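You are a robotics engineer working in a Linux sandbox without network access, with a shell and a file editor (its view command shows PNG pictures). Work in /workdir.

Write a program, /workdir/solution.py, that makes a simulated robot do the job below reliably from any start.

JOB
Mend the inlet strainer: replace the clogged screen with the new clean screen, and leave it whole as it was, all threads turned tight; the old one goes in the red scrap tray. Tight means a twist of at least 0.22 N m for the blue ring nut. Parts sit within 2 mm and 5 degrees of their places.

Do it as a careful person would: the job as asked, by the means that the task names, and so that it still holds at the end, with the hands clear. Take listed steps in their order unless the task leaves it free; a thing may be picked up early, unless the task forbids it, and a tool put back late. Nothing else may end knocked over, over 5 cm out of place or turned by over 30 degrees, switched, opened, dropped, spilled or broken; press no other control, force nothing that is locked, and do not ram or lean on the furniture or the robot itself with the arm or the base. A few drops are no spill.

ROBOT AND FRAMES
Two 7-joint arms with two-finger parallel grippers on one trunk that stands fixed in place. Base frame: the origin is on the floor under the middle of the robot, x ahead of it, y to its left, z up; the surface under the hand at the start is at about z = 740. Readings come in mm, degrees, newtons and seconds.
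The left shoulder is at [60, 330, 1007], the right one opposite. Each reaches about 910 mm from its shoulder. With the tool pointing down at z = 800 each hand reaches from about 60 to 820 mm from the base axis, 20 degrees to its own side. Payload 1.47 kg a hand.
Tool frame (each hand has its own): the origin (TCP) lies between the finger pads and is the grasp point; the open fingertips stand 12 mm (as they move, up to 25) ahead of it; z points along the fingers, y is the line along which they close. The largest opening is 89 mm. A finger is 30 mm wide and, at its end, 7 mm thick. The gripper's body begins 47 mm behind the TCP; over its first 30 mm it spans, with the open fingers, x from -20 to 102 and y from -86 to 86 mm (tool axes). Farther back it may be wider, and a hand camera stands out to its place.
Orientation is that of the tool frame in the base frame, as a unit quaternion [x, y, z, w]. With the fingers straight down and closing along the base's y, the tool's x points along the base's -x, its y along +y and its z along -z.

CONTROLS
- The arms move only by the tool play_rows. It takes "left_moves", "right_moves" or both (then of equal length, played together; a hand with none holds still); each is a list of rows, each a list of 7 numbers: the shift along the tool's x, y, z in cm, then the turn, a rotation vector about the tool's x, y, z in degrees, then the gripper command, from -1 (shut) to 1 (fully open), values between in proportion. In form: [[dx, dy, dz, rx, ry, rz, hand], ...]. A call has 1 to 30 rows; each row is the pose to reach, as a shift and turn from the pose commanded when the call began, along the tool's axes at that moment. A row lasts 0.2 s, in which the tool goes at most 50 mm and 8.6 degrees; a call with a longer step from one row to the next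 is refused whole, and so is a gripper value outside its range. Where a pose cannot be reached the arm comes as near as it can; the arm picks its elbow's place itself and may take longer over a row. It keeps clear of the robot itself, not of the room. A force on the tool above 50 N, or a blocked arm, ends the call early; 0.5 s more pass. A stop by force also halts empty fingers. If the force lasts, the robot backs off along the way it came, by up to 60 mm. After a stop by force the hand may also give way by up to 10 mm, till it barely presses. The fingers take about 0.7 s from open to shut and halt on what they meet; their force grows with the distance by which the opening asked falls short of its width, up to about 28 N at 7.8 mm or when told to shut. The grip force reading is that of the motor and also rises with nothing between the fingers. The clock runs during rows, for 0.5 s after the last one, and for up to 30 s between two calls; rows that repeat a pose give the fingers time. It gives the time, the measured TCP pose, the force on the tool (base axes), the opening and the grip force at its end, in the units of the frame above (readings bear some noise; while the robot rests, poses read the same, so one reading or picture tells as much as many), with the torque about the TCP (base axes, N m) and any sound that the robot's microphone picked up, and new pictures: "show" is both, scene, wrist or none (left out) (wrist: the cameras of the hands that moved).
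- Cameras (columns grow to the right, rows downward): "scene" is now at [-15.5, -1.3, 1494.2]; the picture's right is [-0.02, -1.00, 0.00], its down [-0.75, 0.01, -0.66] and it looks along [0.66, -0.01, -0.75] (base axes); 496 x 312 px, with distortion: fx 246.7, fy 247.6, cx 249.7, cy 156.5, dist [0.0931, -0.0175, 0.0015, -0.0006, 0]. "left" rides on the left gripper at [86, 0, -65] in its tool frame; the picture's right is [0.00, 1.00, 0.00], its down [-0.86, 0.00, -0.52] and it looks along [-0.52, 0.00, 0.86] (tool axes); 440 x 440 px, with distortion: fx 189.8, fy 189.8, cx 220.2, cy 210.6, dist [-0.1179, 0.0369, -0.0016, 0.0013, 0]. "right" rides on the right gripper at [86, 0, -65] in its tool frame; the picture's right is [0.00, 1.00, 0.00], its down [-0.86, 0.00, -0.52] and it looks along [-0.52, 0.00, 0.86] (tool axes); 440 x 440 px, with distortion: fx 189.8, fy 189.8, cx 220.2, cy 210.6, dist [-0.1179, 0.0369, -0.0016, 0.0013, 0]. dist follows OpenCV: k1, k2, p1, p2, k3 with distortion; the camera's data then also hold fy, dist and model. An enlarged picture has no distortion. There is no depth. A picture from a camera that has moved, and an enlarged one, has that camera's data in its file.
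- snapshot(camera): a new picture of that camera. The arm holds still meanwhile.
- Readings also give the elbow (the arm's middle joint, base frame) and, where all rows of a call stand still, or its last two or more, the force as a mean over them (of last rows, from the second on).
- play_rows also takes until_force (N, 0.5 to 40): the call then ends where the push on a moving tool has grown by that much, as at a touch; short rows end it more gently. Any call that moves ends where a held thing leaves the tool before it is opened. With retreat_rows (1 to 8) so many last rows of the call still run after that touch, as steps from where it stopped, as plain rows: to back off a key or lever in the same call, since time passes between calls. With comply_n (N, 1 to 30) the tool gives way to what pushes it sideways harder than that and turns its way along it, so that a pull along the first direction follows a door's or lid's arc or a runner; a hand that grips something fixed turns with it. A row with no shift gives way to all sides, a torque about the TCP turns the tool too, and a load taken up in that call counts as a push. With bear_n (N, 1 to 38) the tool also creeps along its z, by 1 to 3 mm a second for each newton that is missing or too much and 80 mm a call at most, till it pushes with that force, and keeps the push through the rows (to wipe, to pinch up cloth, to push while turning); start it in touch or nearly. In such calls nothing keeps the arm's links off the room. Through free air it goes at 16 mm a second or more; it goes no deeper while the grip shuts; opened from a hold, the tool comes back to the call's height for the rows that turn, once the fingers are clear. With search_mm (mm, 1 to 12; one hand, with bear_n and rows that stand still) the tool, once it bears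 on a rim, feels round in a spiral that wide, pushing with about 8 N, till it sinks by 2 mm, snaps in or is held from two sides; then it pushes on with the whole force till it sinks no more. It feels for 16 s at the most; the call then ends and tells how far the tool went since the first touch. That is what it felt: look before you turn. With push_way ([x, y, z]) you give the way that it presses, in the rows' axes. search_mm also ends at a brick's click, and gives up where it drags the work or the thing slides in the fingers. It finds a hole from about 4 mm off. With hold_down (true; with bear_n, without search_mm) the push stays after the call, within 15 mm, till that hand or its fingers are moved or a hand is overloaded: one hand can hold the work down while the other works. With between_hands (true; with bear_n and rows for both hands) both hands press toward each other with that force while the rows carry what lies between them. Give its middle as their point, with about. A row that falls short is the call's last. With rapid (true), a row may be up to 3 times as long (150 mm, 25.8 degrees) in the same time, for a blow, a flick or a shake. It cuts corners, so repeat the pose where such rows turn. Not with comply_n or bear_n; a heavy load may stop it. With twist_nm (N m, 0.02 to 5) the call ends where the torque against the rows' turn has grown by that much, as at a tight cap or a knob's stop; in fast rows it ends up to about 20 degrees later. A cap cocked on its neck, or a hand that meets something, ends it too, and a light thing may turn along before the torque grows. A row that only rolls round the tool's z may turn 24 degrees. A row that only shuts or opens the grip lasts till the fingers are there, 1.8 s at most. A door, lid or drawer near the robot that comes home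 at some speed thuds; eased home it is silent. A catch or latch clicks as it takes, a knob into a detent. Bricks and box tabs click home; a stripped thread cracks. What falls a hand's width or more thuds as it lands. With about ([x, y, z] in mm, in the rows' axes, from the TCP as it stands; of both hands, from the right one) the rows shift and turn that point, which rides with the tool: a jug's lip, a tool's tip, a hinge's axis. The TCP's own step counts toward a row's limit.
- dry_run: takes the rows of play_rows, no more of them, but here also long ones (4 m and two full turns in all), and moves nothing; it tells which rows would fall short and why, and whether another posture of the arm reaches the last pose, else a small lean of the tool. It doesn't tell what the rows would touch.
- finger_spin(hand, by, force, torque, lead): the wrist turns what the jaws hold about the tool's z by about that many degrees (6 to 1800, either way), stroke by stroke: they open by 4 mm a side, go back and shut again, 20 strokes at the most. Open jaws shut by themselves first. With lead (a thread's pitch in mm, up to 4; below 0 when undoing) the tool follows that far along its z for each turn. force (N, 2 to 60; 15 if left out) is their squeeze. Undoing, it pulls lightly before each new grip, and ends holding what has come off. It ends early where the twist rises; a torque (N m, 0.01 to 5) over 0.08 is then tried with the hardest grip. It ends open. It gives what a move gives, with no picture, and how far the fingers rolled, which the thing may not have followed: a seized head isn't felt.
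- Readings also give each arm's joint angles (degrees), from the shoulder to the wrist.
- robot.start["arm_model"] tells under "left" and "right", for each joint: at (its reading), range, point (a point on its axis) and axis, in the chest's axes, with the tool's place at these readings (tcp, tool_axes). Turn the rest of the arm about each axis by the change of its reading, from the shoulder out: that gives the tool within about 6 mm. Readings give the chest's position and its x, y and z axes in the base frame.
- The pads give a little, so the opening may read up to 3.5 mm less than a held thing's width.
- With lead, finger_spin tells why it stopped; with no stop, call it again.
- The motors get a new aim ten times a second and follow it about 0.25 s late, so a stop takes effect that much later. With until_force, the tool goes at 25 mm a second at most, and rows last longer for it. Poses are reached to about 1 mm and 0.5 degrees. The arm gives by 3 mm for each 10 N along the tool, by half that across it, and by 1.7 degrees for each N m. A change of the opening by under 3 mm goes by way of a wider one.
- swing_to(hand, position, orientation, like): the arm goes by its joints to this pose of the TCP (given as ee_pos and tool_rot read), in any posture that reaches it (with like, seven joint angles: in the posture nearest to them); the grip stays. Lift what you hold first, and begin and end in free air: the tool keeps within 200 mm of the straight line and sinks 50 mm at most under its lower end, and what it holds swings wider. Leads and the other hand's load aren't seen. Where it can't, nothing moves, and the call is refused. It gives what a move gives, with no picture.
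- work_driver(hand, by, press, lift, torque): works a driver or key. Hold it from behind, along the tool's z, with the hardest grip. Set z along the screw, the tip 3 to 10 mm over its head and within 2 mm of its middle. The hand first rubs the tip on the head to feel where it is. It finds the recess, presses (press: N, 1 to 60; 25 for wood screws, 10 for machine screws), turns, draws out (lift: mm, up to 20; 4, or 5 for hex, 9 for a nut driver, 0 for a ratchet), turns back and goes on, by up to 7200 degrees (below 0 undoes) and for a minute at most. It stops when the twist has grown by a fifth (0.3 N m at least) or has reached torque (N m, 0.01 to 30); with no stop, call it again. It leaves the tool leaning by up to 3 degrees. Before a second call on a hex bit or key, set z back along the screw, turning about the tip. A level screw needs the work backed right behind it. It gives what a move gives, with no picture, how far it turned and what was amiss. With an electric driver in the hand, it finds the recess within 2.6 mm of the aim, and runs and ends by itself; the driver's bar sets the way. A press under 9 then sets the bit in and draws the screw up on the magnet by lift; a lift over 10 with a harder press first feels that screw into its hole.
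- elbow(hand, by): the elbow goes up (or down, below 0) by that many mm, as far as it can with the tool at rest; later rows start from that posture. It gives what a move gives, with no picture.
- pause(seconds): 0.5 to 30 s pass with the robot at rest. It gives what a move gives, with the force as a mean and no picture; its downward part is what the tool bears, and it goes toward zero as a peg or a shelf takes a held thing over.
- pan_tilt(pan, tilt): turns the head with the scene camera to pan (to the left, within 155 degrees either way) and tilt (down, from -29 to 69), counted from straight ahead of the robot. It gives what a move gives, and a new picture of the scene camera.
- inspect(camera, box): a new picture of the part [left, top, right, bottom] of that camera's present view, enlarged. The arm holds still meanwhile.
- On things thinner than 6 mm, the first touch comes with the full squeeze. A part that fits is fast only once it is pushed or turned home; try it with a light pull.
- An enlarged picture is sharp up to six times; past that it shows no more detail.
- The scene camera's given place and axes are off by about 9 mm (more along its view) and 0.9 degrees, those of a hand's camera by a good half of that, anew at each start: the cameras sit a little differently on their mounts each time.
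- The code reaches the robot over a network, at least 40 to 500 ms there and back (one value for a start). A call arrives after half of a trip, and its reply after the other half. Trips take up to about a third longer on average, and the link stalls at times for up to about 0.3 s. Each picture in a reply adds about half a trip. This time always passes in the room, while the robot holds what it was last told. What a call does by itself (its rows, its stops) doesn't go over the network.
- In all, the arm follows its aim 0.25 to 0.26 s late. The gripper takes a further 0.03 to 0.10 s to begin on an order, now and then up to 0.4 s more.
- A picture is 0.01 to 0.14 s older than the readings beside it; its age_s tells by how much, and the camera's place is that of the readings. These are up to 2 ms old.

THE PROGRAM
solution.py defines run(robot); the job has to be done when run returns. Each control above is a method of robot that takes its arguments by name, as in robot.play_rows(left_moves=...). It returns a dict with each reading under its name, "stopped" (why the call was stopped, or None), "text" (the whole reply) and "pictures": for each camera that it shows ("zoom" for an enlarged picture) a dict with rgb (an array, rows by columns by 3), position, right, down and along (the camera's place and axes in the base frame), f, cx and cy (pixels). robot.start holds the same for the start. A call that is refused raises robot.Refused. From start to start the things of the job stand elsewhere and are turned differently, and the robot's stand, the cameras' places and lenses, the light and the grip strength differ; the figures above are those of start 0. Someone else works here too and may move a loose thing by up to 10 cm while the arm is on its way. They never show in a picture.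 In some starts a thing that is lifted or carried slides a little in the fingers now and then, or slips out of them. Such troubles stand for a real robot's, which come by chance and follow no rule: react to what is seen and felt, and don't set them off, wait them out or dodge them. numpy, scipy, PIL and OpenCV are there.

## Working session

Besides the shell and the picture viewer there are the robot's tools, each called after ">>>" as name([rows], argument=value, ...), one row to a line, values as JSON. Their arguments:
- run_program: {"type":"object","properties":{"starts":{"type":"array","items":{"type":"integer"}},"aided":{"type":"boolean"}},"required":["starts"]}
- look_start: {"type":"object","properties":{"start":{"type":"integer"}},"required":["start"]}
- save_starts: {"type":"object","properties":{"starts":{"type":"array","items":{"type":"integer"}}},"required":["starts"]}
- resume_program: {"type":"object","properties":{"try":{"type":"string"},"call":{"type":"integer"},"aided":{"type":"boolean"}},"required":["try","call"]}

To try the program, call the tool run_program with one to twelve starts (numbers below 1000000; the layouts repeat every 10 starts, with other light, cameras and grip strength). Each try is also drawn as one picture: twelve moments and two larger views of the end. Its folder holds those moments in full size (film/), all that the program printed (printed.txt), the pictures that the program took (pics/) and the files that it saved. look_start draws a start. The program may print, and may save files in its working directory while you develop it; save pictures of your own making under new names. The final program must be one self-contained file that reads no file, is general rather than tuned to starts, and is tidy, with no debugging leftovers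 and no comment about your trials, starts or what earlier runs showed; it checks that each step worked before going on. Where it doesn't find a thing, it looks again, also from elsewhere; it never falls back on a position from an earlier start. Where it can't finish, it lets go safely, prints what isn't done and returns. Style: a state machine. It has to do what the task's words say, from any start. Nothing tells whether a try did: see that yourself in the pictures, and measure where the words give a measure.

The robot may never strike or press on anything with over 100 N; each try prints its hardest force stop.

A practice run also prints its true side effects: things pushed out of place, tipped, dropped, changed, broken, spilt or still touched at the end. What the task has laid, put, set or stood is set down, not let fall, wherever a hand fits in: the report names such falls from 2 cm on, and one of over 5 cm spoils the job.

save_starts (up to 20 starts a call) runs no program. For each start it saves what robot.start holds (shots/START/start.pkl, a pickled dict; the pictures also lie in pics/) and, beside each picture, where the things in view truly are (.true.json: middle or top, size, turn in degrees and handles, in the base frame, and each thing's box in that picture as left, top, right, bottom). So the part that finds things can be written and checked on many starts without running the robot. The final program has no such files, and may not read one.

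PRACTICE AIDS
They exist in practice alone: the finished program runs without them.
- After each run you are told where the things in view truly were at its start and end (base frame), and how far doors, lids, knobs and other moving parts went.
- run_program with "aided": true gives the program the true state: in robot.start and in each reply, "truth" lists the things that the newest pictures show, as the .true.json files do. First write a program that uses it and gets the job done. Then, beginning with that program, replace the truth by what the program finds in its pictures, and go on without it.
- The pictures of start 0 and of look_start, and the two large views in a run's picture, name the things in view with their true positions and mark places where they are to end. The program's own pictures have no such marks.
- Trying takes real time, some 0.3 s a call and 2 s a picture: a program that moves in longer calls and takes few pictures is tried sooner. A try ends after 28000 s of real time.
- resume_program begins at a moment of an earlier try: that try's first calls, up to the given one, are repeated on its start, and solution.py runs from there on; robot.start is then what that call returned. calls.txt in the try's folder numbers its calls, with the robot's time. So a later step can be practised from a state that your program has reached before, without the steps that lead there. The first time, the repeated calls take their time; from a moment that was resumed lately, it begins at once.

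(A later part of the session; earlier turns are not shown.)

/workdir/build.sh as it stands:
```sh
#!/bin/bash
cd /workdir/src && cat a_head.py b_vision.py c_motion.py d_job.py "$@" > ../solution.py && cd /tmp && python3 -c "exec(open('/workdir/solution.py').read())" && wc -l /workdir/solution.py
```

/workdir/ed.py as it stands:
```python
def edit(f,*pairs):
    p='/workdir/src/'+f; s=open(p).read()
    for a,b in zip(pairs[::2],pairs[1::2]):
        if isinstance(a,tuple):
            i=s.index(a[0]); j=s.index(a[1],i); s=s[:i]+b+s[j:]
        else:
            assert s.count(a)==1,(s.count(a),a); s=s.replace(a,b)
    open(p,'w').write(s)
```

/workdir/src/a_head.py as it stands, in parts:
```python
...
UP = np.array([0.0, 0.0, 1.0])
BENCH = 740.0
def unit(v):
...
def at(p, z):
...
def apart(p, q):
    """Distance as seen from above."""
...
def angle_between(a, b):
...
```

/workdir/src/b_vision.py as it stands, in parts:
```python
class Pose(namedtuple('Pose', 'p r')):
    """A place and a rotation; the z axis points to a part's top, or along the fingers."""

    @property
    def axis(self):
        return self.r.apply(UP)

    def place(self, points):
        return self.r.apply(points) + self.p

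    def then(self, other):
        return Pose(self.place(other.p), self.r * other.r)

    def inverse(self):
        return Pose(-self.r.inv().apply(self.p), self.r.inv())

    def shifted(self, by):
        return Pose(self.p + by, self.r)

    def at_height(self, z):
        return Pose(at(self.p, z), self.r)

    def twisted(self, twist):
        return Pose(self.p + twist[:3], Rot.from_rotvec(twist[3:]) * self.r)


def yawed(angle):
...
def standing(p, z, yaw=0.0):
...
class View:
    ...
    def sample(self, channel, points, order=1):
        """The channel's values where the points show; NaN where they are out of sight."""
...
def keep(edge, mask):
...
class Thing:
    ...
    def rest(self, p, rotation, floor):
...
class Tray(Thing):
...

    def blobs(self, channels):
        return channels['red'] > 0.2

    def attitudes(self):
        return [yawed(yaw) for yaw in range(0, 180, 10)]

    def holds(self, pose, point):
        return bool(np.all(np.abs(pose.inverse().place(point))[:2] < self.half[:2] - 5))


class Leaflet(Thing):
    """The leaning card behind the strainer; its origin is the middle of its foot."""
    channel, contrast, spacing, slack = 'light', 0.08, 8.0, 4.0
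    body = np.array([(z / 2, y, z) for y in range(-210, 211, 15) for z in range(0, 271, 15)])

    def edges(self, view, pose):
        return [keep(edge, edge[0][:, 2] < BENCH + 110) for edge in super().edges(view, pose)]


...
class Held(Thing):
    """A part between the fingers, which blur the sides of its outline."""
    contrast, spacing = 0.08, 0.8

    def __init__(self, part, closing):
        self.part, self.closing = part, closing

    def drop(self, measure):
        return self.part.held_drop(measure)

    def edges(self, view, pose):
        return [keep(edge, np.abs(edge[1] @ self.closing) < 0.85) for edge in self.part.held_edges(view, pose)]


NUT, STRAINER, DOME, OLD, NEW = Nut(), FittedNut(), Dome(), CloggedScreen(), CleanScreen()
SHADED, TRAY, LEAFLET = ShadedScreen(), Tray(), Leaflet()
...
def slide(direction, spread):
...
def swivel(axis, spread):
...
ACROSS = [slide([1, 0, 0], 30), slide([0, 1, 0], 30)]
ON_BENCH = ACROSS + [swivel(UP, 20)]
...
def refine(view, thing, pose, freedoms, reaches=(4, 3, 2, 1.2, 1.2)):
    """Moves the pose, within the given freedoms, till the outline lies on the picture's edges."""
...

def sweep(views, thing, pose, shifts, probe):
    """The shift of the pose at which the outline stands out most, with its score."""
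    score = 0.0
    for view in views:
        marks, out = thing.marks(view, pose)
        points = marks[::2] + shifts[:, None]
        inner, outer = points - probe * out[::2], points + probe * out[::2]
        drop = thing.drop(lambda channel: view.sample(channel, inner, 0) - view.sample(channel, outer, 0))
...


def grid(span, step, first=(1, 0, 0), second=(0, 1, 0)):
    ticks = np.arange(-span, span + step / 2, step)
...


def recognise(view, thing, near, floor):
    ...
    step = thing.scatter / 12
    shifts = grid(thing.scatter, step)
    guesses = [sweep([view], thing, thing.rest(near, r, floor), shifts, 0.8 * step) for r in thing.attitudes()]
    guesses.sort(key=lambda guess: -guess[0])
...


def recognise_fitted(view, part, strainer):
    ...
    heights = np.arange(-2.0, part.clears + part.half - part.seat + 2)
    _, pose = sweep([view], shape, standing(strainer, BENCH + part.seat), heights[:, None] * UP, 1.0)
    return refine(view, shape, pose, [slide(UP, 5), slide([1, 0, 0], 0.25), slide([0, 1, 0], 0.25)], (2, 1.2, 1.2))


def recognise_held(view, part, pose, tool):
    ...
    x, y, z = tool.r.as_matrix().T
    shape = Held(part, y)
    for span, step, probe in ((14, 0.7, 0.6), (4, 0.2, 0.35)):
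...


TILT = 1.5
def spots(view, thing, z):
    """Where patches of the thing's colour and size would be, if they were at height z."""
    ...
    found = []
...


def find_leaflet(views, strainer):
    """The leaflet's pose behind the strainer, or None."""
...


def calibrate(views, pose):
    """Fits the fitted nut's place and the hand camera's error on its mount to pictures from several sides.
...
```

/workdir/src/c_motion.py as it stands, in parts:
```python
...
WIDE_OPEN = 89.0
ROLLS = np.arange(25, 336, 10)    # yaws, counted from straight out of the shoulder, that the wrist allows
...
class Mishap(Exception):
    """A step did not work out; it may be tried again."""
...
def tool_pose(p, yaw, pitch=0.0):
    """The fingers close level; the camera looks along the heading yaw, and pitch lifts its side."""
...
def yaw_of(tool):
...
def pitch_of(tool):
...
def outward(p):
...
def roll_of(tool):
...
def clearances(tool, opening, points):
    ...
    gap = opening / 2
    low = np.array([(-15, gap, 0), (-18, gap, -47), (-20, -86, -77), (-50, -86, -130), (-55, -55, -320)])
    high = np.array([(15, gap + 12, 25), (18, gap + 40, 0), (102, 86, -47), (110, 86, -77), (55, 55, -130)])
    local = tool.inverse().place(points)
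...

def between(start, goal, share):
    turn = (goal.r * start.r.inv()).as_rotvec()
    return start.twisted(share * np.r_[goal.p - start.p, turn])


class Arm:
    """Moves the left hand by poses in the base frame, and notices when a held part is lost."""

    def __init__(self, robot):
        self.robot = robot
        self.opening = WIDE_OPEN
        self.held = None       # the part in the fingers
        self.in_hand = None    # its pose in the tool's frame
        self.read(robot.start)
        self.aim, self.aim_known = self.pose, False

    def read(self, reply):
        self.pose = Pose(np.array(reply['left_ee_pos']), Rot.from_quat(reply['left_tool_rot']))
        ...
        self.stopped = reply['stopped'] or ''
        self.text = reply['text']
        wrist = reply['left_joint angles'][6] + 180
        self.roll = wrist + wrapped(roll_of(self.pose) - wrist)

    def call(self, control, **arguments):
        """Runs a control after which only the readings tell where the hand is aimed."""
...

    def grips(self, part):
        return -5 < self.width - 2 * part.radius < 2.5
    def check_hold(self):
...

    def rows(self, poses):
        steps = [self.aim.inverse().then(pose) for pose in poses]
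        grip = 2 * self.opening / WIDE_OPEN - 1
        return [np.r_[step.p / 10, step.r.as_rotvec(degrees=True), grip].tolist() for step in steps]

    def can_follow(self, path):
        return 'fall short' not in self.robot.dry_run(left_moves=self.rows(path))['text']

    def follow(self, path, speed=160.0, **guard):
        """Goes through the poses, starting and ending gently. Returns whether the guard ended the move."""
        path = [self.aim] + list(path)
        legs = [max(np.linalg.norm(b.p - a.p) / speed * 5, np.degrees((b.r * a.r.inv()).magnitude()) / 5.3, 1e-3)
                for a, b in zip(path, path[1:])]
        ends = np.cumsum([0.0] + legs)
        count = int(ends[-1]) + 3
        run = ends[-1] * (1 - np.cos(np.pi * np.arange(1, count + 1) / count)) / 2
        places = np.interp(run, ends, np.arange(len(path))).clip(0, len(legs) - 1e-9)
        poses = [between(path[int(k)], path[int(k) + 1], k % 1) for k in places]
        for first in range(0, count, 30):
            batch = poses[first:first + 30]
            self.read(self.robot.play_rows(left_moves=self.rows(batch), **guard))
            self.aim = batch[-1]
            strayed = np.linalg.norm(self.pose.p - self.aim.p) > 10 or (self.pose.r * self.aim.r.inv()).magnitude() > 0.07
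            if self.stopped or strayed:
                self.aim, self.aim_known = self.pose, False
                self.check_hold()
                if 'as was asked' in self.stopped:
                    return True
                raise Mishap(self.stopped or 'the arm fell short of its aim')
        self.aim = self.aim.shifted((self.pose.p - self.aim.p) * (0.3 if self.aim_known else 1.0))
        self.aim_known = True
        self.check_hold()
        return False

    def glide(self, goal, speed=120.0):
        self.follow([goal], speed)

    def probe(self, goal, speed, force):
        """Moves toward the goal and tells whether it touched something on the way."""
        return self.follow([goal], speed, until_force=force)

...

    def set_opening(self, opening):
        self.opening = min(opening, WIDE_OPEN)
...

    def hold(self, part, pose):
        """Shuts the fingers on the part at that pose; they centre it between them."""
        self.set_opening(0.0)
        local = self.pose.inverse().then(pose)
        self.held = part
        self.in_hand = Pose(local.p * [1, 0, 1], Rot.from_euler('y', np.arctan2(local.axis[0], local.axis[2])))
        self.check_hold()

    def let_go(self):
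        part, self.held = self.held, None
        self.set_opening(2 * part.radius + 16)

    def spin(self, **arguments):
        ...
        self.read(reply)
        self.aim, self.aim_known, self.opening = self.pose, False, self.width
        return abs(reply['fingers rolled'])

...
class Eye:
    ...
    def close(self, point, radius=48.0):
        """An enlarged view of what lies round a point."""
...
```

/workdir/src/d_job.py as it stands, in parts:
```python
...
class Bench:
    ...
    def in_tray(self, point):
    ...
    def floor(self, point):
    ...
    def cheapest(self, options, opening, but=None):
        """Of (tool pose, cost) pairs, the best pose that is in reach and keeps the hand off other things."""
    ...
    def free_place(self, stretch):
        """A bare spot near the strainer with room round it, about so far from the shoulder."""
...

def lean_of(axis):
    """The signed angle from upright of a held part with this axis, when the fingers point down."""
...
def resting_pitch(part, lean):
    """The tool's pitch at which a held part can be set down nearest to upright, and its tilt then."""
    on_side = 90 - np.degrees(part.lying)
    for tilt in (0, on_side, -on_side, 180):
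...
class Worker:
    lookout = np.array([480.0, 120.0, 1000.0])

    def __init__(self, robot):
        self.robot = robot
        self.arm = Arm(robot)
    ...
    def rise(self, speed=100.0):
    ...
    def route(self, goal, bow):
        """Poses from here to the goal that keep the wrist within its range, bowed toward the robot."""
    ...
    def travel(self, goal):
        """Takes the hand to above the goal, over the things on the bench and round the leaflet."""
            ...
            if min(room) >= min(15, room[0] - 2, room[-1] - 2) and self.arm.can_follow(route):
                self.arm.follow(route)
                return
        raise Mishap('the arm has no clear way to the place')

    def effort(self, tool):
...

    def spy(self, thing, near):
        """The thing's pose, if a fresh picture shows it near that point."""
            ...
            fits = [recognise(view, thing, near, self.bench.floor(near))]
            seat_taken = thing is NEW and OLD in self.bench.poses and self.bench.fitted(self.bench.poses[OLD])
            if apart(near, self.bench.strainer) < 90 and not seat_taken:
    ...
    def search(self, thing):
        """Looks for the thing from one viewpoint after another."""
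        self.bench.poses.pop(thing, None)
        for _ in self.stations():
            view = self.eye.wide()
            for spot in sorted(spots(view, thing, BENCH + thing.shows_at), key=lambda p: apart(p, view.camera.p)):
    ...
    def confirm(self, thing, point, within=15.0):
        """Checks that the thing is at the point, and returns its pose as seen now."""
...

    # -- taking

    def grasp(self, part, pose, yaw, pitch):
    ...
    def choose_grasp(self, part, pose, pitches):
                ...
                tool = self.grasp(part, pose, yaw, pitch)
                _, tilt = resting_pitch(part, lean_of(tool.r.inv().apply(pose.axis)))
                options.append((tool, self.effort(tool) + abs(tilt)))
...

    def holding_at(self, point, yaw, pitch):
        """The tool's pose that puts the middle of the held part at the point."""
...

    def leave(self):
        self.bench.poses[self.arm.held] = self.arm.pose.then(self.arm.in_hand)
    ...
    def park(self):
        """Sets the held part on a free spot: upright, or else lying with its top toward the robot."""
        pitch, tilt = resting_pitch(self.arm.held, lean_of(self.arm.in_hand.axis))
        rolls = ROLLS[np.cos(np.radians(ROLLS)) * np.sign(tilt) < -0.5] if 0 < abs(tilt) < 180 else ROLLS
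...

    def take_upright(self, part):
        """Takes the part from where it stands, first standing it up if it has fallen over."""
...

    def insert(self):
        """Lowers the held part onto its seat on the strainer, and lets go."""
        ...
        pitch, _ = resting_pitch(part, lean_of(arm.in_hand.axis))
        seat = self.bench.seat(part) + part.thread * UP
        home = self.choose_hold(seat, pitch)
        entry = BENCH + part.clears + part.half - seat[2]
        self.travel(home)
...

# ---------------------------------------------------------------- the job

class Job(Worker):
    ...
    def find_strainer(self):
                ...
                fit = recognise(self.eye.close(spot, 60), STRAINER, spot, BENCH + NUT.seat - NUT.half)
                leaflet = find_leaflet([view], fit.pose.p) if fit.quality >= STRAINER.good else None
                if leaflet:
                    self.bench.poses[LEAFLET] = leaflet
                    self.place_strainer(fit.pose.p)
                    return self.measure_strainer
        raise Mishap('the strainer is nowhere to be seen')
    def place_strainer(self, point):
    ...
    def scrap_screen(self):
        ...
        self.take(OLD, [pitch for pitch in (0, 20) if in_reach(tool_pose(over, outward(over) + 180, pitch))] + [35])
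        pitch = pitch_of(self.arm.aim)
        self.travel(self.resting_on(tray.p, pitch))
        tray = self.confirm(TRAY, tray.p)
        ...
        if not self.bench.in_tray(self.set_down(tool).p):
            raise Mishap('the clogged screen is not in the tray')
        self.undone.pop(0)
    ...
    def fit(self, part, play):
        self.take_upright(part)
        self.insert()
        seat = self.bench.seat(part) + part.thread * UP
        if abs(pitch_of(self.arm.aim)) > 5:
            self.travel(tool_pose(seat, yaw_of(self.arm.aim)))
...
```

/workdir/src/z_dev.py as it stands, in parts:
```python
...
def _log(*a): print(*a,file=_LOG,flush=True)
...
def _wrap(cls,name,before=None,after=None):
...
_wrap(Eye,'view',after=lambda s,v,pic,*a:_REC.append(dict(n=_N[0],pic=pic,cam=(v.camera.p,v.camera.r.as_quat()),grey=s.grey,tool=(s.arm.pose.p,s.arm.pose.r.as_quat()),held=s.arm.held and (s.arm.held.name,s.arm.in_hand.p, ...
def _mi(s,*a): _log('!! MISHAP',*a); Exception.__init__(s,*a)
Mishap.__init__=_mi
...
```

```bash
cd /workdir && python3 - <<'E'
from ed import edit
edit('b_vision.py',
("    shape = Held(part, y)","def spots"),'''    shape, fits = Held(part, y), []
    for tip in (0, -4, 4, -8, 8):
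        guess = pose.twisted(swivel(y, tip))
        for span, step, probe in ((14, 0.7, 0.6), (3, 0.2, 0.35)):
            _, guess = sweep(view, shape, guess, grid(span, step, x, z), probe)
        fit = refine(view, shape, guess, [slide(x, 5), slide(z, 5), slide(y, 1), swivel(y, 2)], (2.5, 1.5, 1, 1))
        fits.append((fit.quality - 0.005 * abs(tip), fit))
    return max(fits, key=lambda ranked: ranked[0])[1]


''',
"    contrast, spacing = 0.08, 0.8","    contrast, spacing, slack, good = 0.08, 0.8, 0.55, 0.4",
("def sweep(views","def grid"),'''def sweep(view, thing, pose, shifts, probe):
    """The shift of the pose at which the outline stands out most: its score, and the pose."""
    marks, out = keep(thing.marks(view, pose), slice(None, None, 2))
    inner, outer = (marks + k * probe * out + shifts[:, None] for k in (-1, 1))
    drop = thing.drop(lambda channel: view.sample(channel, inner, 0) - view.sample(channel, outer, 0))
    score = np.nan_to_num(np.clip(drop / thing.contrast / 3, -0.5, 1)).mean(1)
    return score.max(), pose.shifted(shifts[score.argmax()])


''',
"sweep([view], thing,","sweep(view, thing,","sweep([view], shape, standing","sweep(view, shape, standing",
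("def find_leaflet","def calibrate"),'''def find_leaflet(view, strainer):
    """The leaflet's pose behind the strainer, or None."""
    shifts = grid(300, 12)
    shifts = shifts[np.abs(shifts[:, 0]) <= 150] + [200, 0, 0]
    _, pose = max((sweep(view, LEAFLET, standing(strainer, BENCH, yaw), shifts, 9) for yaw in range(-21, 22, 3)),
                  key=lambda guess: guess[0])
    fit = refine(view, LEAFLET, pose, ON_BENCH, (3, 2, 1.2))
    return fit.pose if fit.quality >= LEAFLET.good else None


''',
"channel, contrast, spacing, slack = 'light', 0.08, 8.0, 4.0","channel, contrast, spacing, slack, good = 'light', 0.06, 8.0, 4.0, 0.55",
'''for z in range(0, 271, 15)])
''','''for z in range(0, 271, 15)])
    surface = body - [6, 0, 0]
''')
edit('c_motion.py',
"[(-15, gap, 0), (-18, gap, -47),","[(-15, gap, -16), (-18, gap, -47),",
"[(15, gap + 12, 25), (18, gap + 40, 0),","[(15, gap + 13, 25), (18, gap + 42, -16),",
"""        self.text = reply['text']
        wrist = reply['left_joint angles'][6] + 180
""","""        self.joints = list(reply['left_joint angles'])
        wrist = self.joints[6] + 180
""",
("    def rows(self","    def set_opening"),'''    def rows(self, poses):
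        """Rows that lead through the poses, with turns that count on past a half turn."""
        rows, last = [], np.zeros(3)
        for pose in poses:
            step = self.aim.inverse().then(pose)
            turn = step.r.as_rotvec(degrees=True)
            if np.linalg.norm(turn - last) > 180:
                turn = turn - 360 * unit(turn)
            rows.append(np.r_[step.p / 10, turn, 2 * self.opening / WIDE_OPEN - 1].tolist())
            last = turn
        return rows

    def can_follow(self, path):
        return 'fall short' not in self.robot.dry_run(left_moves=self.rows(path))['text']

    def follow(self, path, speed=160.0, **guard):
        """Goes through the poses. Returns whether a touch ended the move."""
        poses = paced([self.aim, *path], speed)
        for first in range(0, len(poses), 30):
            batch = poses[first:first + 30]
            self.read(self.robot.play_rows(left_moves=self.rows(batch), **guard))
            self.aim = batch[-1]
            touched = 'as was asked' in self.stopped
            if touched:
                nearest = min(batch, key=lambda pose: np.linalg.norm(pose.p - self.pose.p))
                self.aim, self.aim_known = nearest.at_height(self.pose.p[2]), False
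            elif self.stopped or not self.arrived():
                self.lose_aim()
                raise Mishap(self.stopped or 'the arm fell short of its aim')
            self.check_hold()
            if touched:
                return True
        return False

    def arrived(self):
        miss = self.aim.inverse().then(self.pose)
        return np.linalg.norm(miss.p) < 8 and np.degrees(miss.r.magnitude()) < 4

    def glide(self, goal, speed=120.0):
        self.follow([goal], speed)

    def swing(self, goal, like=None):
        """Goes by the joints to a pose in free air; with the elbow up, if no posture is given."""
        like = like or [-outward(goal.p), 0, 0, 110, 0, 70, roll_of(goal) - 180]
        self.read(self.robot.swing_to(hand='left', position=goal.p.tolist(), orientation=goal.r.as_quat().tolist(),
                                      like=like))
        self.aim, self.aim_known = goal, True
        if self.stopped or not self.arrived():
            self.lose_aim()
            raise Mishap(self.stopped or 'the arm fell short of its aim')
        self.check_hold()

''',
('''    def call(self''','    def grips'),'''    def lose_aim(self):
        """Rows count from the commanded pose; after a stop, only the readings tell about where that is."""
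        self.aim, self.aim_known = self.pose, False

''',
'''        self.read(robot.start)
        self.aim, self.aim_known = self.pose, False
''','''        self.read(robot.start)
        self.lose_aim()
''',
"        self.aim, self.aim_known, self.opening = self.pose, False, self.width\n","        self.lose_aim()\n",
("def between(","class Arm"),'''def between(start, goal, share):
    turn = (goal.r * start.r.inv()).as_rotvec()
    return start.twisted(share * np.r_[goal.p - start.p, turn])


def paced(path, speed):
    """One pose for each row of 0.2 s along a path, starting and ending gently."""
    legs = [max(np.linalg.norm(b.p - a.p) / speed / 0.2, np.degrees((b.r * a.r.inv()).magnitude()) / 5.3, 1e-3)
            for a, b in zip(path, path[1:])]
    ends = np.cumsum([0.0] + legs)
    count = int(ends[-1]) + 3
    done = ends[-1] * (1 - np.cos(np.pi * np.arange(1, count + 1) / count)) / 2
    places = np.interp(done, ends, np.arange(len(path))).clip(0, len(legs) - 1e-9)
    return [between(path[int(k)], path[int(k) + 1], k % 1) for k in places]


''',
('''    def hold(self''','    def let_go'),'''    def hold(self, part, pose):
        self.set_opening(0.0)
        self.held = part
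        self.note_in_hand(pose)
        self.check_hold()

    def note_in_hand(self, pose):
        """The held part is at that pose, except that the fingers centre it between them."""
        local = self.pose.inverse().then(pose)
        self.in_hand = Pose(local.p * [1, 0, 1], Rot.from_euler('y', np.arctan2(local.axis[0], local.axis[2])))

''')
edit('d_job.py',
'''                self.arm.follow(route)
''','''                self.arm.follow(route)
                if not self.arm.aim_known:
                    self.arm.swing(route[-1], self.arm.joints)
''',
'''            seat_taken = ''','''            if thing is NEW and expected and fits[0].quality < NEW.good:
                fits = [refine(view, SHADED, expected, ACROSS, (3, 2, 1.2))]
            seat_taken = ''',
"    def spy(self, thing, near):","    def spy(self, thing, near, expected=None):",
'''        self.bench.poses.pop(thing, None)
        pose = self.spy(thing, point)
''','''        pose = self.spy(thing, point, self.bench.poses.pop(thing, None))
''',
'''    # -- taking
''','''    def check_in_hand(self):
        """Looks whether the held part has slid in the fingers, and if so notes where it is now."""
        arm = self.arm
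        assumed = arm.pose.then(arm.in_hand)
        view = self.eye.close(arm.pose.p)
        fit = recognise_held(view, arm.held, assumed, arm.pose)
        shift = fit.pose.p - assumed.p
        in_picture = np.linalg.norm(np.cross(shift, unit(assumed.p - view.camera.p)))
        slid = in_picture > 1.5 or np.linalg.norm(shift) > 4.5 or angle_between(fit.pose.axis, assumed.axis) > 4
        if slid and fit.quality >= Held.good:
            arm.note_in_hand(fit.pose)

    # -- taking
''',
('''    def holding_at''','    def leave('),'''    def holding_at(self, point, yaw):
        """The tool's pose that puts the middle of the held part at the point, level for setting down."""
        tool = tool_pose(point, yaw, resting_pitch(self.arm.held, self.arm.in_hand.axis)[0])
        return tool.shifted(-tool.r.apply(self.arm.in_hand.p))

    def resting_on(self, spot):
        """Where the middle of the held part is when it rests at that spot."""
        attitude = self.holding_at(spot, 0).then(self.arm.in_hand).r
        return self.arm.held.rest(spot, attitude, self.bench.floor(spot)).p

    def carry_over(self, points, rolls=ROLLS):
        """Brings the held part over the first of the points that the hand can serve, and returns that."""
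        options = [(self.holding_at(point, outward(point) + roll), 20 * rank)
                   for rank, point in enumerate(points) for roll in rolls]
        tool = self.bench.cheapest([(tool, cost + self.effort(tool)) for tool, cost in options],
                                   self.arm.held.release)
        self.travel(tool)
        return tool.place(self.arm.in_hand.p)

    def hover(self, point, height):
        """Lowers the held part to so far over the point; returns the tool's pose that would put it there."""
        for speed in (80, 30):
            self.check_in_hand()
            tool = self.holding_at(point, yaw_of(self.arm.aim))
            self.arm.glide(tool.shifted(height * UP), speed)
        return tool

    def set_down(self, point):
        """From over the point, lowers the held part till it touches, and lets go."""
        part = self.arm.held
        tool = self.hover(point, 14)
        if not self.arm.follow([tool.shifted(-10 * UP)], 10, until_force=3):
            raise Mishap(f'nothing bears the {part.name}')
        self.leave()
        return self.confirm(part, point, within=25)

''',
('''        pitch, tilt = resting_pitch(self.arm.held, lean_of''','    def take_upright'),'''        pitch, tilt = resting_pitch(self.arm.held, self.arm.in_hand.axis)
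        rolls = ROLLS
        if pitch > 40 or 0 < tilt < 180:
            rolls = ROLLS[np.abs(ROLLS - 180) < 50]
        elif tilt < 0:
            rolls = ROLLS[np.abs(ROLLS - 180) > 120]
        spot = self.bench.free_place(500 + max(pitch, 0))
        self.set_down(self.carry_over([self.resting_on(spot)], rolls))

''',
('''    def insert(self)''','# ---------------------------------------------------------------- the job'),'''    def peck(self, home):
        """Lowers the held part lightly; where it catches, lifts it a little and tries close by."""
        arm, misses, lowest, centre = self.arm, 0, np.inf, home
        while misses < len(self.nudges):
            aim = centre.shifted(yawed(yaw_of(home)).apply(at(self.nudges[misses], 0)))
            arm.follow([aim.at_height(arm.aim.p[2]), aim.shifted(-12 * UP)], 14, until_force=4)
            gap = arm.pose.p[2] - home.p[2]
            if gap < 1.8 or misses == len(self.nudges) - 1:
                return gap
            if gap < lowest - 2:
                misses, lowest, centre = 0, gap, aim
            misses += 1
            arm.glide(arm.aim.shifted(2 * UP))

    def insert(self, seat):
        """Lowers the held part onto its seat on the strainer, and lets go."""
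        part = self.arm.held
        self.carry_over([seat])
        for _ in range(2):
            if self.peck(self.hover(seat, BENCH + part.clears + part.half + 8 - seat[2])) < 8:
                self.leave()
                return
            self.rise(40)
        raise Mishap(f'the {part.name} does not go onto its seat')


''',
"    lookout = np.array([480.0, 120.0, 1000.0])\n",'''    lookout = np.array([480.0, 120.0, 1000.0])
    nudges = [(0, 0), (0, 0), (0.9, 0), (-0.9, 0), (0, 0.8), (0, -0.8), (1.8, 0), (-1.8, 0),
              (0.9, 1), (-0.9, -1), (0.9, -1), (-0.9, 1), (2.8, 0), (-2.8, 0)]
''',
("def lean_of","    on_side = "),'''def resting_pitch(part, axis):
    """For a part held with this axis: the tool's pitch that sets it down nearest to upright, and its tilt then."""
    lean = np.degrees(np.arctan2(-axis[0], -axis[2]))
''',
"resting_pitch(part, lean_of(tool.r.inv().apply(pose.axis)))","resting_pitch(part, tool.r.inv().apply(pose.axis))",
"find_leaflet([view],","find_leaflet(view,",
'''        self.place_strainer(fit.pose.p)
        return self.find_supplies''','''        self.bench.poses[LEAFLET] = self.bench.poses[LEAFLET].shifted(at(fit.pose.p - axis, 0))
        self.place_strainer(fit.pose.p)
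        return self.find_supplies''',
('''        pitch = pitch_of(self.arm.aim)
        self.travel(self.resting_on''','''            raise Mishap('the clogged screen is not in the tray')'''),'''        inside = sorted(tray.place(grid(18, 18)), key=lambda p: apart(p, tray.p))
        point = self.carry_over([self.resting_on(spot) for spot in inside])
        self.confirm(TRAY, tray.p)
        self.hover(point, 42)
        self.confirm(TRAY, tray.p)
        if not self.bench.in_tray(self.set_down(point).p):
''',
'''        self.insert()
        seat = self.bench.seat(part) + part.thread * UP
''','''        seat = self.bench.seat(part) + part.thread * UP
        self.insert(seat)
''')
edit('c_motion.py',"self.set_opening(2 * part.radius + 16)","self.set_opening(part.release)")
edit('b_vision.py','''    def attitudes(self):
        axes''','''    @property
    def release(self):
        """The opening that frees it."""
        return 2 * self.radius + 16

    def attitudes(self):
        axes''',
'''    def blobs(self, channels):
        return (channels['brown']''','''    def attitudes(self):
        """Its two ends look alike, and which is up does not matter."""
        return [attitude for attitude in super().attitudes() if attitude.apply(UP)[2] > -0.5]

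    def blobs(self, channels):
        return (channels['brown']''')
edit('z_dev.py',"def _mi(",'''_rh=recognise_held
def recognise_held(view,part,pose,tool):
    f=_rh(view,part,pose,tool); _log('  heldfit',part.name,tool.r.inv().apply(f.pose.p-pose.p),round(angle_between(f.pose.axis,pose.axis),1),'q',round(f.quality,2)); return f
_ci=Worker.check_in_hand
def _ci2(s):
    h=s.arm.in_hand; _ci(s)
    if s.arm.in_hand is not h: _log('  ** ADOPT',s.arm.held.name,s.arm.in_hand.p-h.p,round(angle_between(h.axis,s.arm.in_hand.axis),1),*(['err',s.arm.pose.inverse().place(_T[s.arm.held][0])-s.arm.in_hand.p] if _T else []))
Worker.check_in_hand=_ci2
_pn=[0]
_wrap(Worker,'peck',before=lambda s,*a:_pn.__setitem__(0,_N[0]),after=lambda s,r,*a:_log('  ** PECKS' if _N[0]-_pn[0]>1 else '  peck',s.arm.held.name,(_N[0]-_pn[0]+1)//2,'gap',round(r,1)))
def _mi(''')
E
sed -i 's/for TILT,t0 in .*/for TILT,t0 in ((3,0),(3,8)):/' t_held.py; python3 t_held.py; ./build.sh z_dev.py
```

```text
3 0
  nut held 23 mean [-0.6 -0.1  1.  -0.5] sd [0.5 0.4 0.4 0.3] max [1.6 0.9 1.6 1. ] q 0.98 1.0
  dome held 23 mean [-1.9  0.   2.5 -0.6] sd [2.  0.4 2.8 2.7] max [5.9 0.8 7.6 5.9] q 0.5 0.61
  old held 12 mean [ 0.  -0.   0.9  0.3] sd [2.2 0.6 2.8 2.4] max [4.8 1.  7.7 5.2] q 0.59 0.69
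  new held 11 mean [-0.1 -0.3  0.1 -1. ] sd [0.4 0.4 0.2 0.2] max [0.8 0.9 0.4 1.4] q 0.81 0.94
3 8
  nut held 23 mean [-0.6 -0.1  1.  -0.5] sd [0.5 0.4 0.4 0.3] max [1.6 0.9 1.5 1. ] q 0.98 1.0
  dome held 23 mean [-1.2  0.   1.6  0.3] sd [1.8 0.4 2.3 2.3] max [5.9 0.8 7.7 5.8] q 0.5 0.6
  old held 12 mean [-1.8 -0.1 -1.4 -3.6] sd [3.5 0.6 3.4 6.3] max [ 8.3  1.1  6.6 13.8] q 0.59 0.7
  new held 11 mean [-0.1 -0.2  0.2 -0.3] sd [0.4 0.4 0.7 2.3] max [0.8 0.9 2.2 6.8] q 0.83 0.94
1346 /workdir/solution.py
```

>>> run_program(starts=[41,46,50,51,53,54,56,57,58,59,62,65], aided=true)

```text
start 41: the program ran to its end; ended at 253 s after 166 calls; force stops 0; side effects: none; picture: runs/014_start41/film.png
truly, at the start (base frame, mm): clean screen middle [561.0, 27.0, 765.0], turned 38.0 degrees; clear strainer dome middle [600.0, 110.0, 815.0], turned -90.0 degrees; blue ring nut middle [600.0, 110.0, 787.0], turned -90.0 degrees; clogged screen middle [600.0, 110.0, 811.0], turned -90.0 degrees; red scrap tray top [760.0, -83.0, 744.0], turned -72.0 degrees; strainer leaflet middle [798.0, 235.0, 873.0], turned -100.0 degrees
truly, at the end (base frame, mm): clean screen middle [561.0, 27.0, 765.0], turned 38.0 degrees; clear strainer dome middle [600.0, 110.0, 815.0], turned -90.0 degrees; blue ring nut middle [600.0, 110.0, 787.0], turned -90.0 degrees; clogged screen middle [600.0, 110.0, 811.0], turned -90.0 degrees; red scrap tray top [760.0, -83.0, 744.0], turned -72.0 degrees; strainer leaflet middle [798.0, 235.0, 873.0], turned -100.0 degrees; red scrap tray middle [760.0, -83.0, 757.0], turned -72.0 degrees
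Stopped, because the scrap tray is nowhere to be seen. Not done: the clogged screen is not in the scrap tray; the clean screen is not fitted; the strainer is not closed and tight again.

start 46: the program crashed; ended at 39 s after 35 calls; force stops 0; side effects: none; picture: runs/014_start46/film.png
truly, at the start (base frame, mm): clean screen middle [588.0, -63.0, 765.0], turned -2.0 degrees; clear strainer dome middle [700.0, 110.0, 815.0], turned -90.0 degrees; blue ring nut middle [700.0, 110.0, 787.0], turned -90.0 degrees; clogged screen middle [700.0, 110.0, 811.0], turned -90.0 degrees; red scrap tray top [754.0, -84.0, 744.0], turned -102.0 degrees
truly, at the end (base frame, mm): clean screen middle [588.0, -63.0, 765.0], turned -2.0 degrees; clear strainer dome middle [700.0, 110.0, 815.0], turned -90.0 degrees; blue ring nut middle [700.0, 110.0, 787.0], turned -90.0 degrees; clogged screen middle [700.0, 110.0, 811.0], turned -90.0 degrees; red scrap tray top [754.0, -84.0, 744.0], turned -102.0 degrees; red scrap tray middle [754.0, -84.0, 757.0], turned -102.0 degrees; strainer leaflet middle [1001.0, 185.0, 873.0], turned -93.0 degrees
Traceback (most recent call last):
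  File "solution.py", line 1344, in run
    _J[0]=Job(_Proxy(robot)); _J[0].run(); _log('END',_J[0].undone,'cpu',round(_time.process_time()))
                              ~~~~~~~~~^^
  File "solution.py", line 1119, in run
    state = state()
  File "solution.py", line 1313, in g
    r=f(self,*a,**k)
  File "solution.py", line 1200, in remove_nut
    pose = self.reach_for(NUT, [0])
  File "solution.py", line 991, in reach_for
    pose = self.confirm(part, pose.p)
  File "solution.py", line 947, in confirm
    pose = self.spy(thing, point, self.bench.poses.pop(thing, None))
  File "solution.py", line 1314, in g
    if after: after(self,r,*a)
              ~~~~~^^^^^^^^^^^
TypeError: _seen() takes 4 positional arguments but 5 were given

start 50: the program crashed; ended at 44 s after 35 calls; force stops 0; side effects: none; picture: runs/014_start50/film.png
truly, at the start (base frame, mm): clean screen middle [563.0, 168.0, 765.0], turned -14.0 degrees; clear strainer dome middle [650.0, 160.0, 815.0], turned -90.0 degrees; blue ring nut middle [650.0, 160.0, 787.0], turned -90.0 degrees; clogged screen middle [650.0, 160.0, 811.0], turned -90.0 degrees; red scrap tray top [724.0, -39.0, 744.0], turned -103.0 degrees
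truly, at the end (base frame, mm): clean screen middle [563.0, 168.0, 765.0], turned -14.0 degrees; clear strainer dome middle [650.0, 160.0, 815.0], turned -90.0 degrees; blue ring nut middle [650.0, 160.0, 787.0], turned -90.0 degrees; clogged screen middle [650.0, 160.0, 811.0], turned -90.0 degrees; red scrap tray top [724.0, -39.0, 744.0], turned -103.0 degrees; red scrap tray middle [724.0, -39.0, 757.0], turned -103.0 degrees; strainer leaflet middle [938.0, 74.0, 873.0], turned -93.0 degrees
Traceback (most recent call last):
  File "solution.py", line 1344, in run
    _J[0]=Job(_Proxy(robot)); _J[0].run(); _log('END',_J[0].undone,'cpu',round(_time.process_time()))
                              ~~~~~~~~~^^
  File "solution.py", line 1119, in run
    state = state()
  File "solution.py", line 1313, in g
    r=f(self,*a,**k)
  File "solution.py", line 1200, in remove_nut
    pose = self.reach_for(NUT, [0])
  File "solution.py", line 991, in reach_for
    pose = self.confirm(part, pose.p)
  File "solution.py", line 947, in confirm
    pose = self.spy(thing, point, self.bench.poses.pop(thing, None))
  File "solution.py", line 1314, in g
    if after: after(self,r,*a)
              ~~~~~^^^^^^^^^^^
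TypeError: _seen() takes 4 positional arguments but 5 were given

start 51: the program crashed; ended at 39 s after 34 calls; force stops 0; side effects: none; picture: runs/014_start51/film.png
truly, at the start (base frame, mm): clean screen middle [561.0, 27.0, 765.0], turned 38.0 degrees; clear strainer dome middle [600.0, 110.0, 815.0], turned -90.0 degrees; blue ring nut middle [600.0, 110.0, 787.0], turned -90.0 degrees; clogged screen middle [600.0, 110.0, 811.0], turned -90.0 degrees; red scrap tray top [760.0, -83.0, 744.0], turned -72.0 degrees
truly, at the end (base frame, mm): clean screen middle [561.0, 27.0, 765.0], turned 38.0 degrees; clear strainer dome middle [600.0, 110.0, 815.0], turned -90.0 degrees; blue ring nut middle [600.0, 110.0, 787.0], turned -90.0 degrees; clogged screen middle [600.0, 110.0, 811.0], turned -90.0 degrees; red scrap tray top [760.0, -83.0, 744.0], turned -72.0 degrees; strainer leaflet middle [798.0, 235.0, 873.0], turned -100.0 degrees; red scrap tray middle [760.0, -83.0, 757.0], turned -72.0 degrees
Traceback (most recent call last):
  File "solution.py", line 1344, in run
    _J[0]=Job(_Proxy(robot)); _J[0].run(); _log('END',_J[0].undone,'cpu',round(_time.process_time()))
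                              ~~~~~~~~~^^
  File "solution.py", line 1119, in run
    state = state()
  File "solution.py", line 1313, in g
    r=f(self,*a,**k)
  File "solution.py", line 1200, in remove_nut
    pose = self.reach_for(NUT, [0])
  File "solution.py", line 991, in reach_for
    pose = self.confirm(part, pose.p)
  File "solution.py", line 947, in confirm
    pose = self.spy(thing, point, self.bench.poses.pop(thing, None))
  File "solution.py", line 1314, in g
    if after: after(self,r,*a)
              ~~~~~^^^^^^^^^^^
TypeError: _seen() takes 4 positional arguments but 5 were given

start 53: the program crashed; ended at 23 s after 26 calls; force stops 0; side effects: none; picture: runs/014_start53/film.png
truly, at the start (base frame, mm): clean screen middle [533.0, 154.0, 765.0], turned -9.0 degrees; clear strainer dome middle [650.0, 110.0, 815.0], turned -90.0 degrees; blue ring nut middle [650.0, 110.0, 787.0], turned -90.0 degrees; clogged screen middle [650.0, 110.0, 811.0], turned -90.0 degrees; red scrap tray top [612.0, -109.0, 744.0], turned -116.0 degrees; red scrap tray middle [612.0, -109.0, 757.0], turned -116.0 degrees
truly, at the end (base frame, mm): clean screen middle [533.0, 154.0, 765.0], turned -9.0 degrees; clear strainer dome middle [650.0, 110.0, 815.0], turned -90.0 degrees; blue ring nut middle [650.0, 110.0, 787.0], turned -90.0 degrees; clogged screen middle [650.0, 110.0, 811.0], turned -90.0 degrees; red scrap tray top [612.0, -109.0, 744.0], turned -116.0 degrees; red scrap tray middle [612.0, -109.0, 757.0], turned -116.0 degrees; strainer leaflet middle [928.0, -22.0, 873.0], turned -92.0 degrees
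Traceback (most recent call last):
  File "solution.py", line 1344, in run
    _J[0]=Job(_Proxy(robot)); _J[0].run(); _log('END',_J[0].undone,'cpu',round(_time.process_time()))
                              ~~~~~~~~~^^
  File "solution.py", line 1119, in run
    state = state()
  File "solution.py", line 1313, in g
    r=f(self,*a,**k)
  File "solution.py", line 1200, in remove_nut
    pose = self.reach_for(NUT, [0])
  File "solution.py", line 991, in reach_for
    pose = self.confirm(part, pose.p)
  File "solution.py", line 947, in confirm
    pose = self.spy(thing, point, self.bench.poses.pop(thing, None))
  File "solution.py", line 1314, in g
    if after: after(self,r,*a)
              ~~~~~^^^^^^^^^^^
TypeError: _seen() takes 4 positional arguments but 5 were given

start 54: the program crashed; ended at 35 s after 35 calls; force stops 0; side effects: none; picture: runs/014_start54/film.png
truly, at the start (base frame, mm): clean screen middle [687.0, 61.0, 765.0], turned 70.0 degrees; clear strainer dome middle [700.0, 160.0, 815.0], turned -90.0 degrees; blue ring nut middle [700.0, 160.0, 787.0], turned -90.0 degrees; clogged screen middle [700.0, 160.0, 811.0], turned -90.0 degrees; red scrap tray top [697.0, -61.0, 744.0], turned 102.0 degrees
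truly, at the end (base frame, mm): clean screen middle [687.0, 61.0, 765.0], turned 70.0 degrees; clear strainer dome middle [700.0, 160.0, 815.0], turned -90.0 degrees; blue ring nut middle [700.0, 160.0, 787.0], turned -90.0 degrees; clogged screen middle [700.0, 160.0, 811.0], turned -90.0 degrees; red scrap tray top [697.0, -61.0, 744.0], turned 102.0 degrees; strainer leaflet middle [941.0, 84.0, 873.0], turned -98.0 degrees; red scrap tray middle [697.0, -61.0, 757.0], turned 102.0 degrees
Traceback (most recent call last):
  File "solution.py", line 1344, in run
    _J[0]=Job(_Proxy(robot)); _J[0].run(); _log('END',_J[0].undone,'cpu',round(_time.process_time()))
                              ~~~~~~~~~^^
  File "solution.py", line 1119, in run
    state = state()
  File "solution.py", line 1313, in g
    r=f(self,*a,**k)
  File "solution.py", line 1200, in remove_nut
    pose = self.reach_for(NUT, [0])
  File "solution.py", line 991, in reach_for
    pose = self.confirm(part, pose.p)
  File "solution.py", line 947, in confirm
    pose = self.spy(thing, point, self.bench.poses.pop(thing, None))
  File "solution.py", line 1314, in g
    if after: after(self,r,*a)
              ~~~~~^^^^^^^^^^^
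TypeError: _seen() takes 4 positional arguments but 5 were given

start 56: the program crashed; ended at 50 s after 35 calls; force stops 0; side effects: none; picture: runs/014_start56/film.png
truly, at the start (base frame, mm): clean screen middle [588.0, -63.0, 765.0], turned -2.0 degrees; clear strainer dome middle [700.0, 110.0, 815.0], turned -90.0 degrees; blue ring nut middle [700.0, 110.0, 787.0], turned -90.0 degrees; clogged screen middle [700.0, 110.0, 811.0], turned -90.0 degrees; red scrap tray top [754.0, -84.0, 744.0], turned -102.0 degrees
truly, at the end (base frame, mm): clean screen middle [588.0, -63.0, 765.0], turned -2.0 degrees; clear strainer dome middle [700.0, 110.0, 815.0], turned -90.0 degrees; blue ring nut middle [700.0, 110.0, 787.0], turned -90.0 degrees; clogged screen middle [700.0, 110.0, 811.0], turned -90.0 degrees; red scrap tray top [754.0, -84.0, 744.0], turned -102.0 degrees; red scrap tray middle [754.0, -84.0, 757.0], turned -102.0 degrees; strainer leaflet middle [1001.0, 185.0, 873.0], turned -93.0 degrees
Traceback (most recent call last):
  File "solution.py", line 1344, in run
    _J[0]=Job(_Proxy(robot)); _J[0].run(); _log('END',_J[0].undone,'cpu',round(_time.process_time()))
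                              ~~~~~~~~~^^
  File "solution.py", line 1119, in run
    state = state()
  File "solution.py", line 1313, in g
    r=f(self,*a,**k)
  File "solution.py", line 1200, in remove_nut
    pose = self.reach_for(NUT, [0])
  File "solution.py", line 991, in reach_for
    pose = self.confirm(part, pose.p)
  File "solution.py", line 947, in confirm
    pose = self.spy(thing, point, self.bench.poses.pop(thing, None))
  File "solution.py", line 1314, in g
    if after: after(self,r,*a)
              ~~~~~^^^^^^^^^^^
TypeError: _seen() takes 4 positional arguments but 5 were given

start 57: the program crashed; ended at 39 s after 36 calls; force stops 0; side effects: none; picture: runs/014_start57/film.png
truly, at the start (base frame, mm): clean screen middle [710.0, 42.0, 765.0], turned -64.0 degrees; clear strainer dome middle [600.0, 110.0, 815.0], turned -90.0 degrees; blue ring nut middle [600.0, 110.0, 787.0], turned -90.0 degrees; clogged screen middle [600.0, 110.0, 811.0], turned -90.0 degrees; red scrap tray top [461.0, -74.0, 744.0], turned -101.0 degrees; red scrap tray middle [461.0, -74.0, 757.0], turned -101.0 degrees
truly, at the end (base frame, mm): clean screen middle [710.0, 42.0, 765.0], turned -64.0 degrees; clear strainer dome middle [600.0, 110.0, 815.0], turned -90.0 degrees; blue ring nut middle [600.0, 110.0, 787.0], turned -90.0 degrees; clogged screen middle [600.0, 110.0, 811.0], turned -90.0 degrees; red scrap tray top [461.0, -74.0, 744.0], turned -101.0 degrees; red scrap tray middle [461.0, -74.0, 757.0], turned -101.0 degrees; strainer leaflet middle [896.0, 134.0, 873.0], turned -89.0 degrees
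Traceback (most recent call last):
  File "solution.py", line 1344, in run
    _J[0]=Job(_Proxy(robot)); _J[0].run(); _log('END',_J[0].undone,'cpu',round(_time.process_time()))
                              ~~~~~~~~~^^
  File "solution.py", line 1119, in run
    state = state()
  File "solution.py", line 1313, in g
    r=f(self,*a,**k)
  File "solution.py", line 1200, in remove_nut
    pose = self.reach_for(NUT, [0])
  File "solution.py", line 991, in reach_for
    pose = self.confirm(part, pose.p)
  File "solution.py", line 947, in confirm
    pose = self.spy(thing, point, self.bench.poses.pop(thing, None))
  File "solution.py", line 1314, in g
    if after: after(self,r,*a)
              ~~~~~^^^^^^^^^^^
TypeError: _seen() takes 4 positional arguments but 5 were given

start 58: the program crashed; ended at 37 s after 31 calls; force stops 0; side effects: none; picture: runs/014_start58/film.png
truly, at the start (base frame, mm): clean screen middle [614.0, 66.0, 765.0], turned -11.0 degrees; clear strainer dome middle [650.0, 160.0, 815.0], turned -90.0 degrees; blue ring nut middle [650.0, 160.0, 787.0], turned -90.0 degrees; clogged screen middle [650.0, 160.0, 811.0], turned -90.0 degrees; red scrap tray top [657.0, -71.0, 744.0], turned -105.0 degrees; red scrap tray middle [657.0, -71.0, 757.0], turned -105.0 degrees
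truly, at the end (base frame, mm): clean screen middle [614.0, 66.0, 765.0], turned -11.0 degrees; clear strainer dome middle [650.0, 160.0, 815.0], turned -90.0 degrees; blue ring nut middle [650.0, 160.0, 787.0], turned -90.0 degrees; clogged screen middle [650.0, 160.0, 811.0], turned -90.0 degrees; red scrap tray top [657.0, -71.0, 744.0], turned -105.0 degrees; red scrap tray middle [657.0, -71.0, 757.0], turned -105.0 degrees; strainer leaflet middle [929.0, 115.0, 873.0], turned -87.0 degrees
Traceback (most recent call last):
  File "solution.py", line 1344, in run
    _J[0]=Job(_Proxy(robot)); _J[0].run(); _log('END',_J[0].undone,'cpu',round(_time.process_time()))
                              ~~~~~~~~~^^
  File "solution.py", line 1119, in run
    state = state()
  File "solution.py", line 1313, in g
    r=f(self,*a,**k)
  File "solution.py", line 1200, in remove_nut
    pose = self.reach_for(NUT, [0])
  File "solution.py", line 991, in reach_for
    pose = self.confirm(part, pose.p)
  File "solution.py", line 947, in confirm
    pose = self.spy(thing, point, self.bench.poses.pop(thing, None))
  File "solution.py", line 1314, in g
    if after: after(self,r,*a)
              ~~~~~^^^^^^^^^^^
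TypeError: _seen() takes 4 positional arguments but 5 were given

start 59: the program crashed; ended at 36 s after 31 calls; force stops 0; side effects: none; picture: runs/014_start59/film.png
truly, at the start (base frame, mm): clean screen middle [500.0, 177.0, 765.0], turned 19.0 degrees; clear strainer dome middle [600.0, 160.0, 815.0], turned -90.0 degrees; blue ring nut middle [600.0, 160.0, 787.0], turned -90.0 degrees; clogged screen middle [600.0, 160.0, 811.0], turned -90.0 degrees; red scrap tray top [492.0, -8.0, 744.0], turned -24.0 degrees; red scrap tray middle [492.0, -8.0, 757.0], turned -24.0 degrees
truly, at the end (base frame, mm): clean screen middle [500.0, 177.0, 765.0], turned 19.0 degrees; clear strainer dome middle [600.0, 160.0, 815.0], turned -90.0 degrees; blue ring nut middle [600.0, 160.0, 787.0], turned -90.0 degrees; clogged screen middle [600.0, 160.0, 811.0], turned -90.0 degrees; red scrap tray top [492.0, -8.0, 744.0], turned -24.0 degrees; red scrap tray middle [492.0, -8.0, 757.0], turned -24.0 degrees; strainer leaflet middle [849.0, 294.0, 873.0], turned -84.0 degrees
Traceback (most recent call last):
  File "solution.py", line 1344, in run
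    _J[0]=Job(_Proxy(robot)); _J[0].run(); _log('END',_J[0].undone,'cpu',round(_time.process_time()))
                              ~~~~~~~~~^^
  File "solution.py", line 1119, in run
    state = state()
  File "solution.py", line 1313, in g
    r=f(self,*a,**k)
  File "solution.py", line 1200, in remove_nut
    pose = self.reach_for(NUT, [0])
  File "solution.py", line 991, in reach_for
    pose = self.confirm(part, pose.p)
  File "solution.py", line 947, in confirm
    pose = self.spy(thing, point, self.bench.poses.pop(thing, None))
  File "solution.py", line 1314, in g
    if after: after(self,r,*a)
              ~~~~~^^^^^^^^^^^
TypeError: _seen() takes 4 positional arguments but 5 were given

start 62: the program crashed; ended at 25 s after 26 calls; force stops 0; side effects: none; picture: runs/014_start62/film.png
truly, at the start (base frame, mm): clean screen middle [681.0, 241.0, 765.0], turned 104.0 degrees; clear strainer dome middle [600.0, 160.0, 815.0], turned -90.0 degrees; blue ring nut middle [600.0, 160.0, 787.0], turned -90.0 degrees; clogged screen middle [600.0, 160.0, 811.0], turned -90.0 degrees; red scrap tray top [557.0, -11.0, 744.0], turned -109.0 degrees; red scrap tray middle [557.0, -11.0, 757.0], turned -109.0 degrees
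truly, at the end (base frame, mm): clean screen middle [681.0, 241.0, 765.0], turned 104.0 degrees; clear strainer dome middle [600.0, 160.0, 815.0], turned -90.0 degrees; blue ring nut middle [600.0, 160.0, 787.0], turned -90.0 degrees; clogged screen middle [600.0, 160.0, 811.0], turned -90.0 degrees; red scrap tray top [557.0, -11.0, 744.0], turned -109.0 degrees; red scrap tray middle [557.0, -11.0, 757.0], turned -109.0 degrees; strainer leaflet middle [887.0, 111.0, 873.0], turned -97.0 degrees
Traceback (most recent call last):
  File "solution.py", line 1344, in run
    _J[0]=Job(_Proxy(robot)); _J[0].run(); _log('END',_J[0].undone,'cpu',round(_time.process_time()))
                              ~~~~~~~~~^^
  File "solution.py", line 1119, in run
    state = state()
  File "solution.py", line 1313, in g
    r=f(self,*a,**k)
  File "solution.py", line 1200, in remove_nut
    pose = self.reach_for(NUT, [0])
  File "solution.py", line 991, in reach_for
    pose = self.confirm(part, pose.p)
  File "solution.py", line 947, in confirm
    pose = self.spy(thing, point, self.bench.poses.pop(thing, None))
  File "solution.py", line 1314, in g
    if after: after(self,r,*a)
              ~~~~~^^^^^^^^^^^
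TypeError: _seen() takes 4 positional arguments but 5 were given

start 65: the program crashed; ended at 29 s after 27 calls; force stops 0; side effects: none; picture: runs/014_start65/film.png
truly, at the start (base frame, mm): clean screen middle [664.0, 182.0, 765.0], turned -133.0 degrees; clear strainer dome middle [650.0, 110.0, 815.0], turned -90.0 degrees; blue ring nut middle [650.0, 110.0, 787.0], turned -90.0 degrees; clogged screen middle [650.0, 110.0, 811.0], turned -90.0 degrees; red scrap tray top [562.0, -34.0, 744.0], turned 161.0 degrees; red scrap tray middle [562.0, -34.0, 757.0], turned 161.0 degrees
truly, at the end (base frame, mm): clean screen middle [664.0, 182.0, 765.0], turned -133.0 degrees; clear strainer dome middle [650.0, 110.0, 815.0], turned -90.0 degrees; blue ring nut middle [650.0, 110.0, 787.0], turned -90.0 degrees; clogged screen middle [650.0, 110.0, 811.0], turned -90.0 degrees; red scrap tray top [562.0, -34.0, 744.0], turned 161.0 degrees; red scrap tray middle [562.0, -34.0, 757.0], turned 161.0 degrees; strainer leaflet middle [860.0, 179.0, 873.0], turned -89.0 degrees
Traceback (most recent call last):
  File "solution.py", line 1344, in run
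    _J[0]=Job(_Proxy(robot)); _J[0].run(); _log('END',_J[0].undone,'cpu',round(_time.process_time()))
                              ~~~~~~~~~^^
  File "solution.py", line 1119, in run
    state = state()
  File "solution.py", line 1313, in g
    r=f(self,*a,**k)
  File "solution.py", line 1200, in remove_nut
    pose = self.reach_for(NUT, [0])
  File "solution.py", line 991, in reach_for
    pose = self.confirm(part, pose.p)
  File "solution.py", line 947, in confirm
    pose = self.spy(thing, point, self.bench.poses.pop(thing, None))
  File "solution.py", line 1314, in g
    if after: after(self,r,*a)
              ~~~~~^^^^^^^^^^^
TypeError: _seen() takes 4 positional arguments but 5 were given
```

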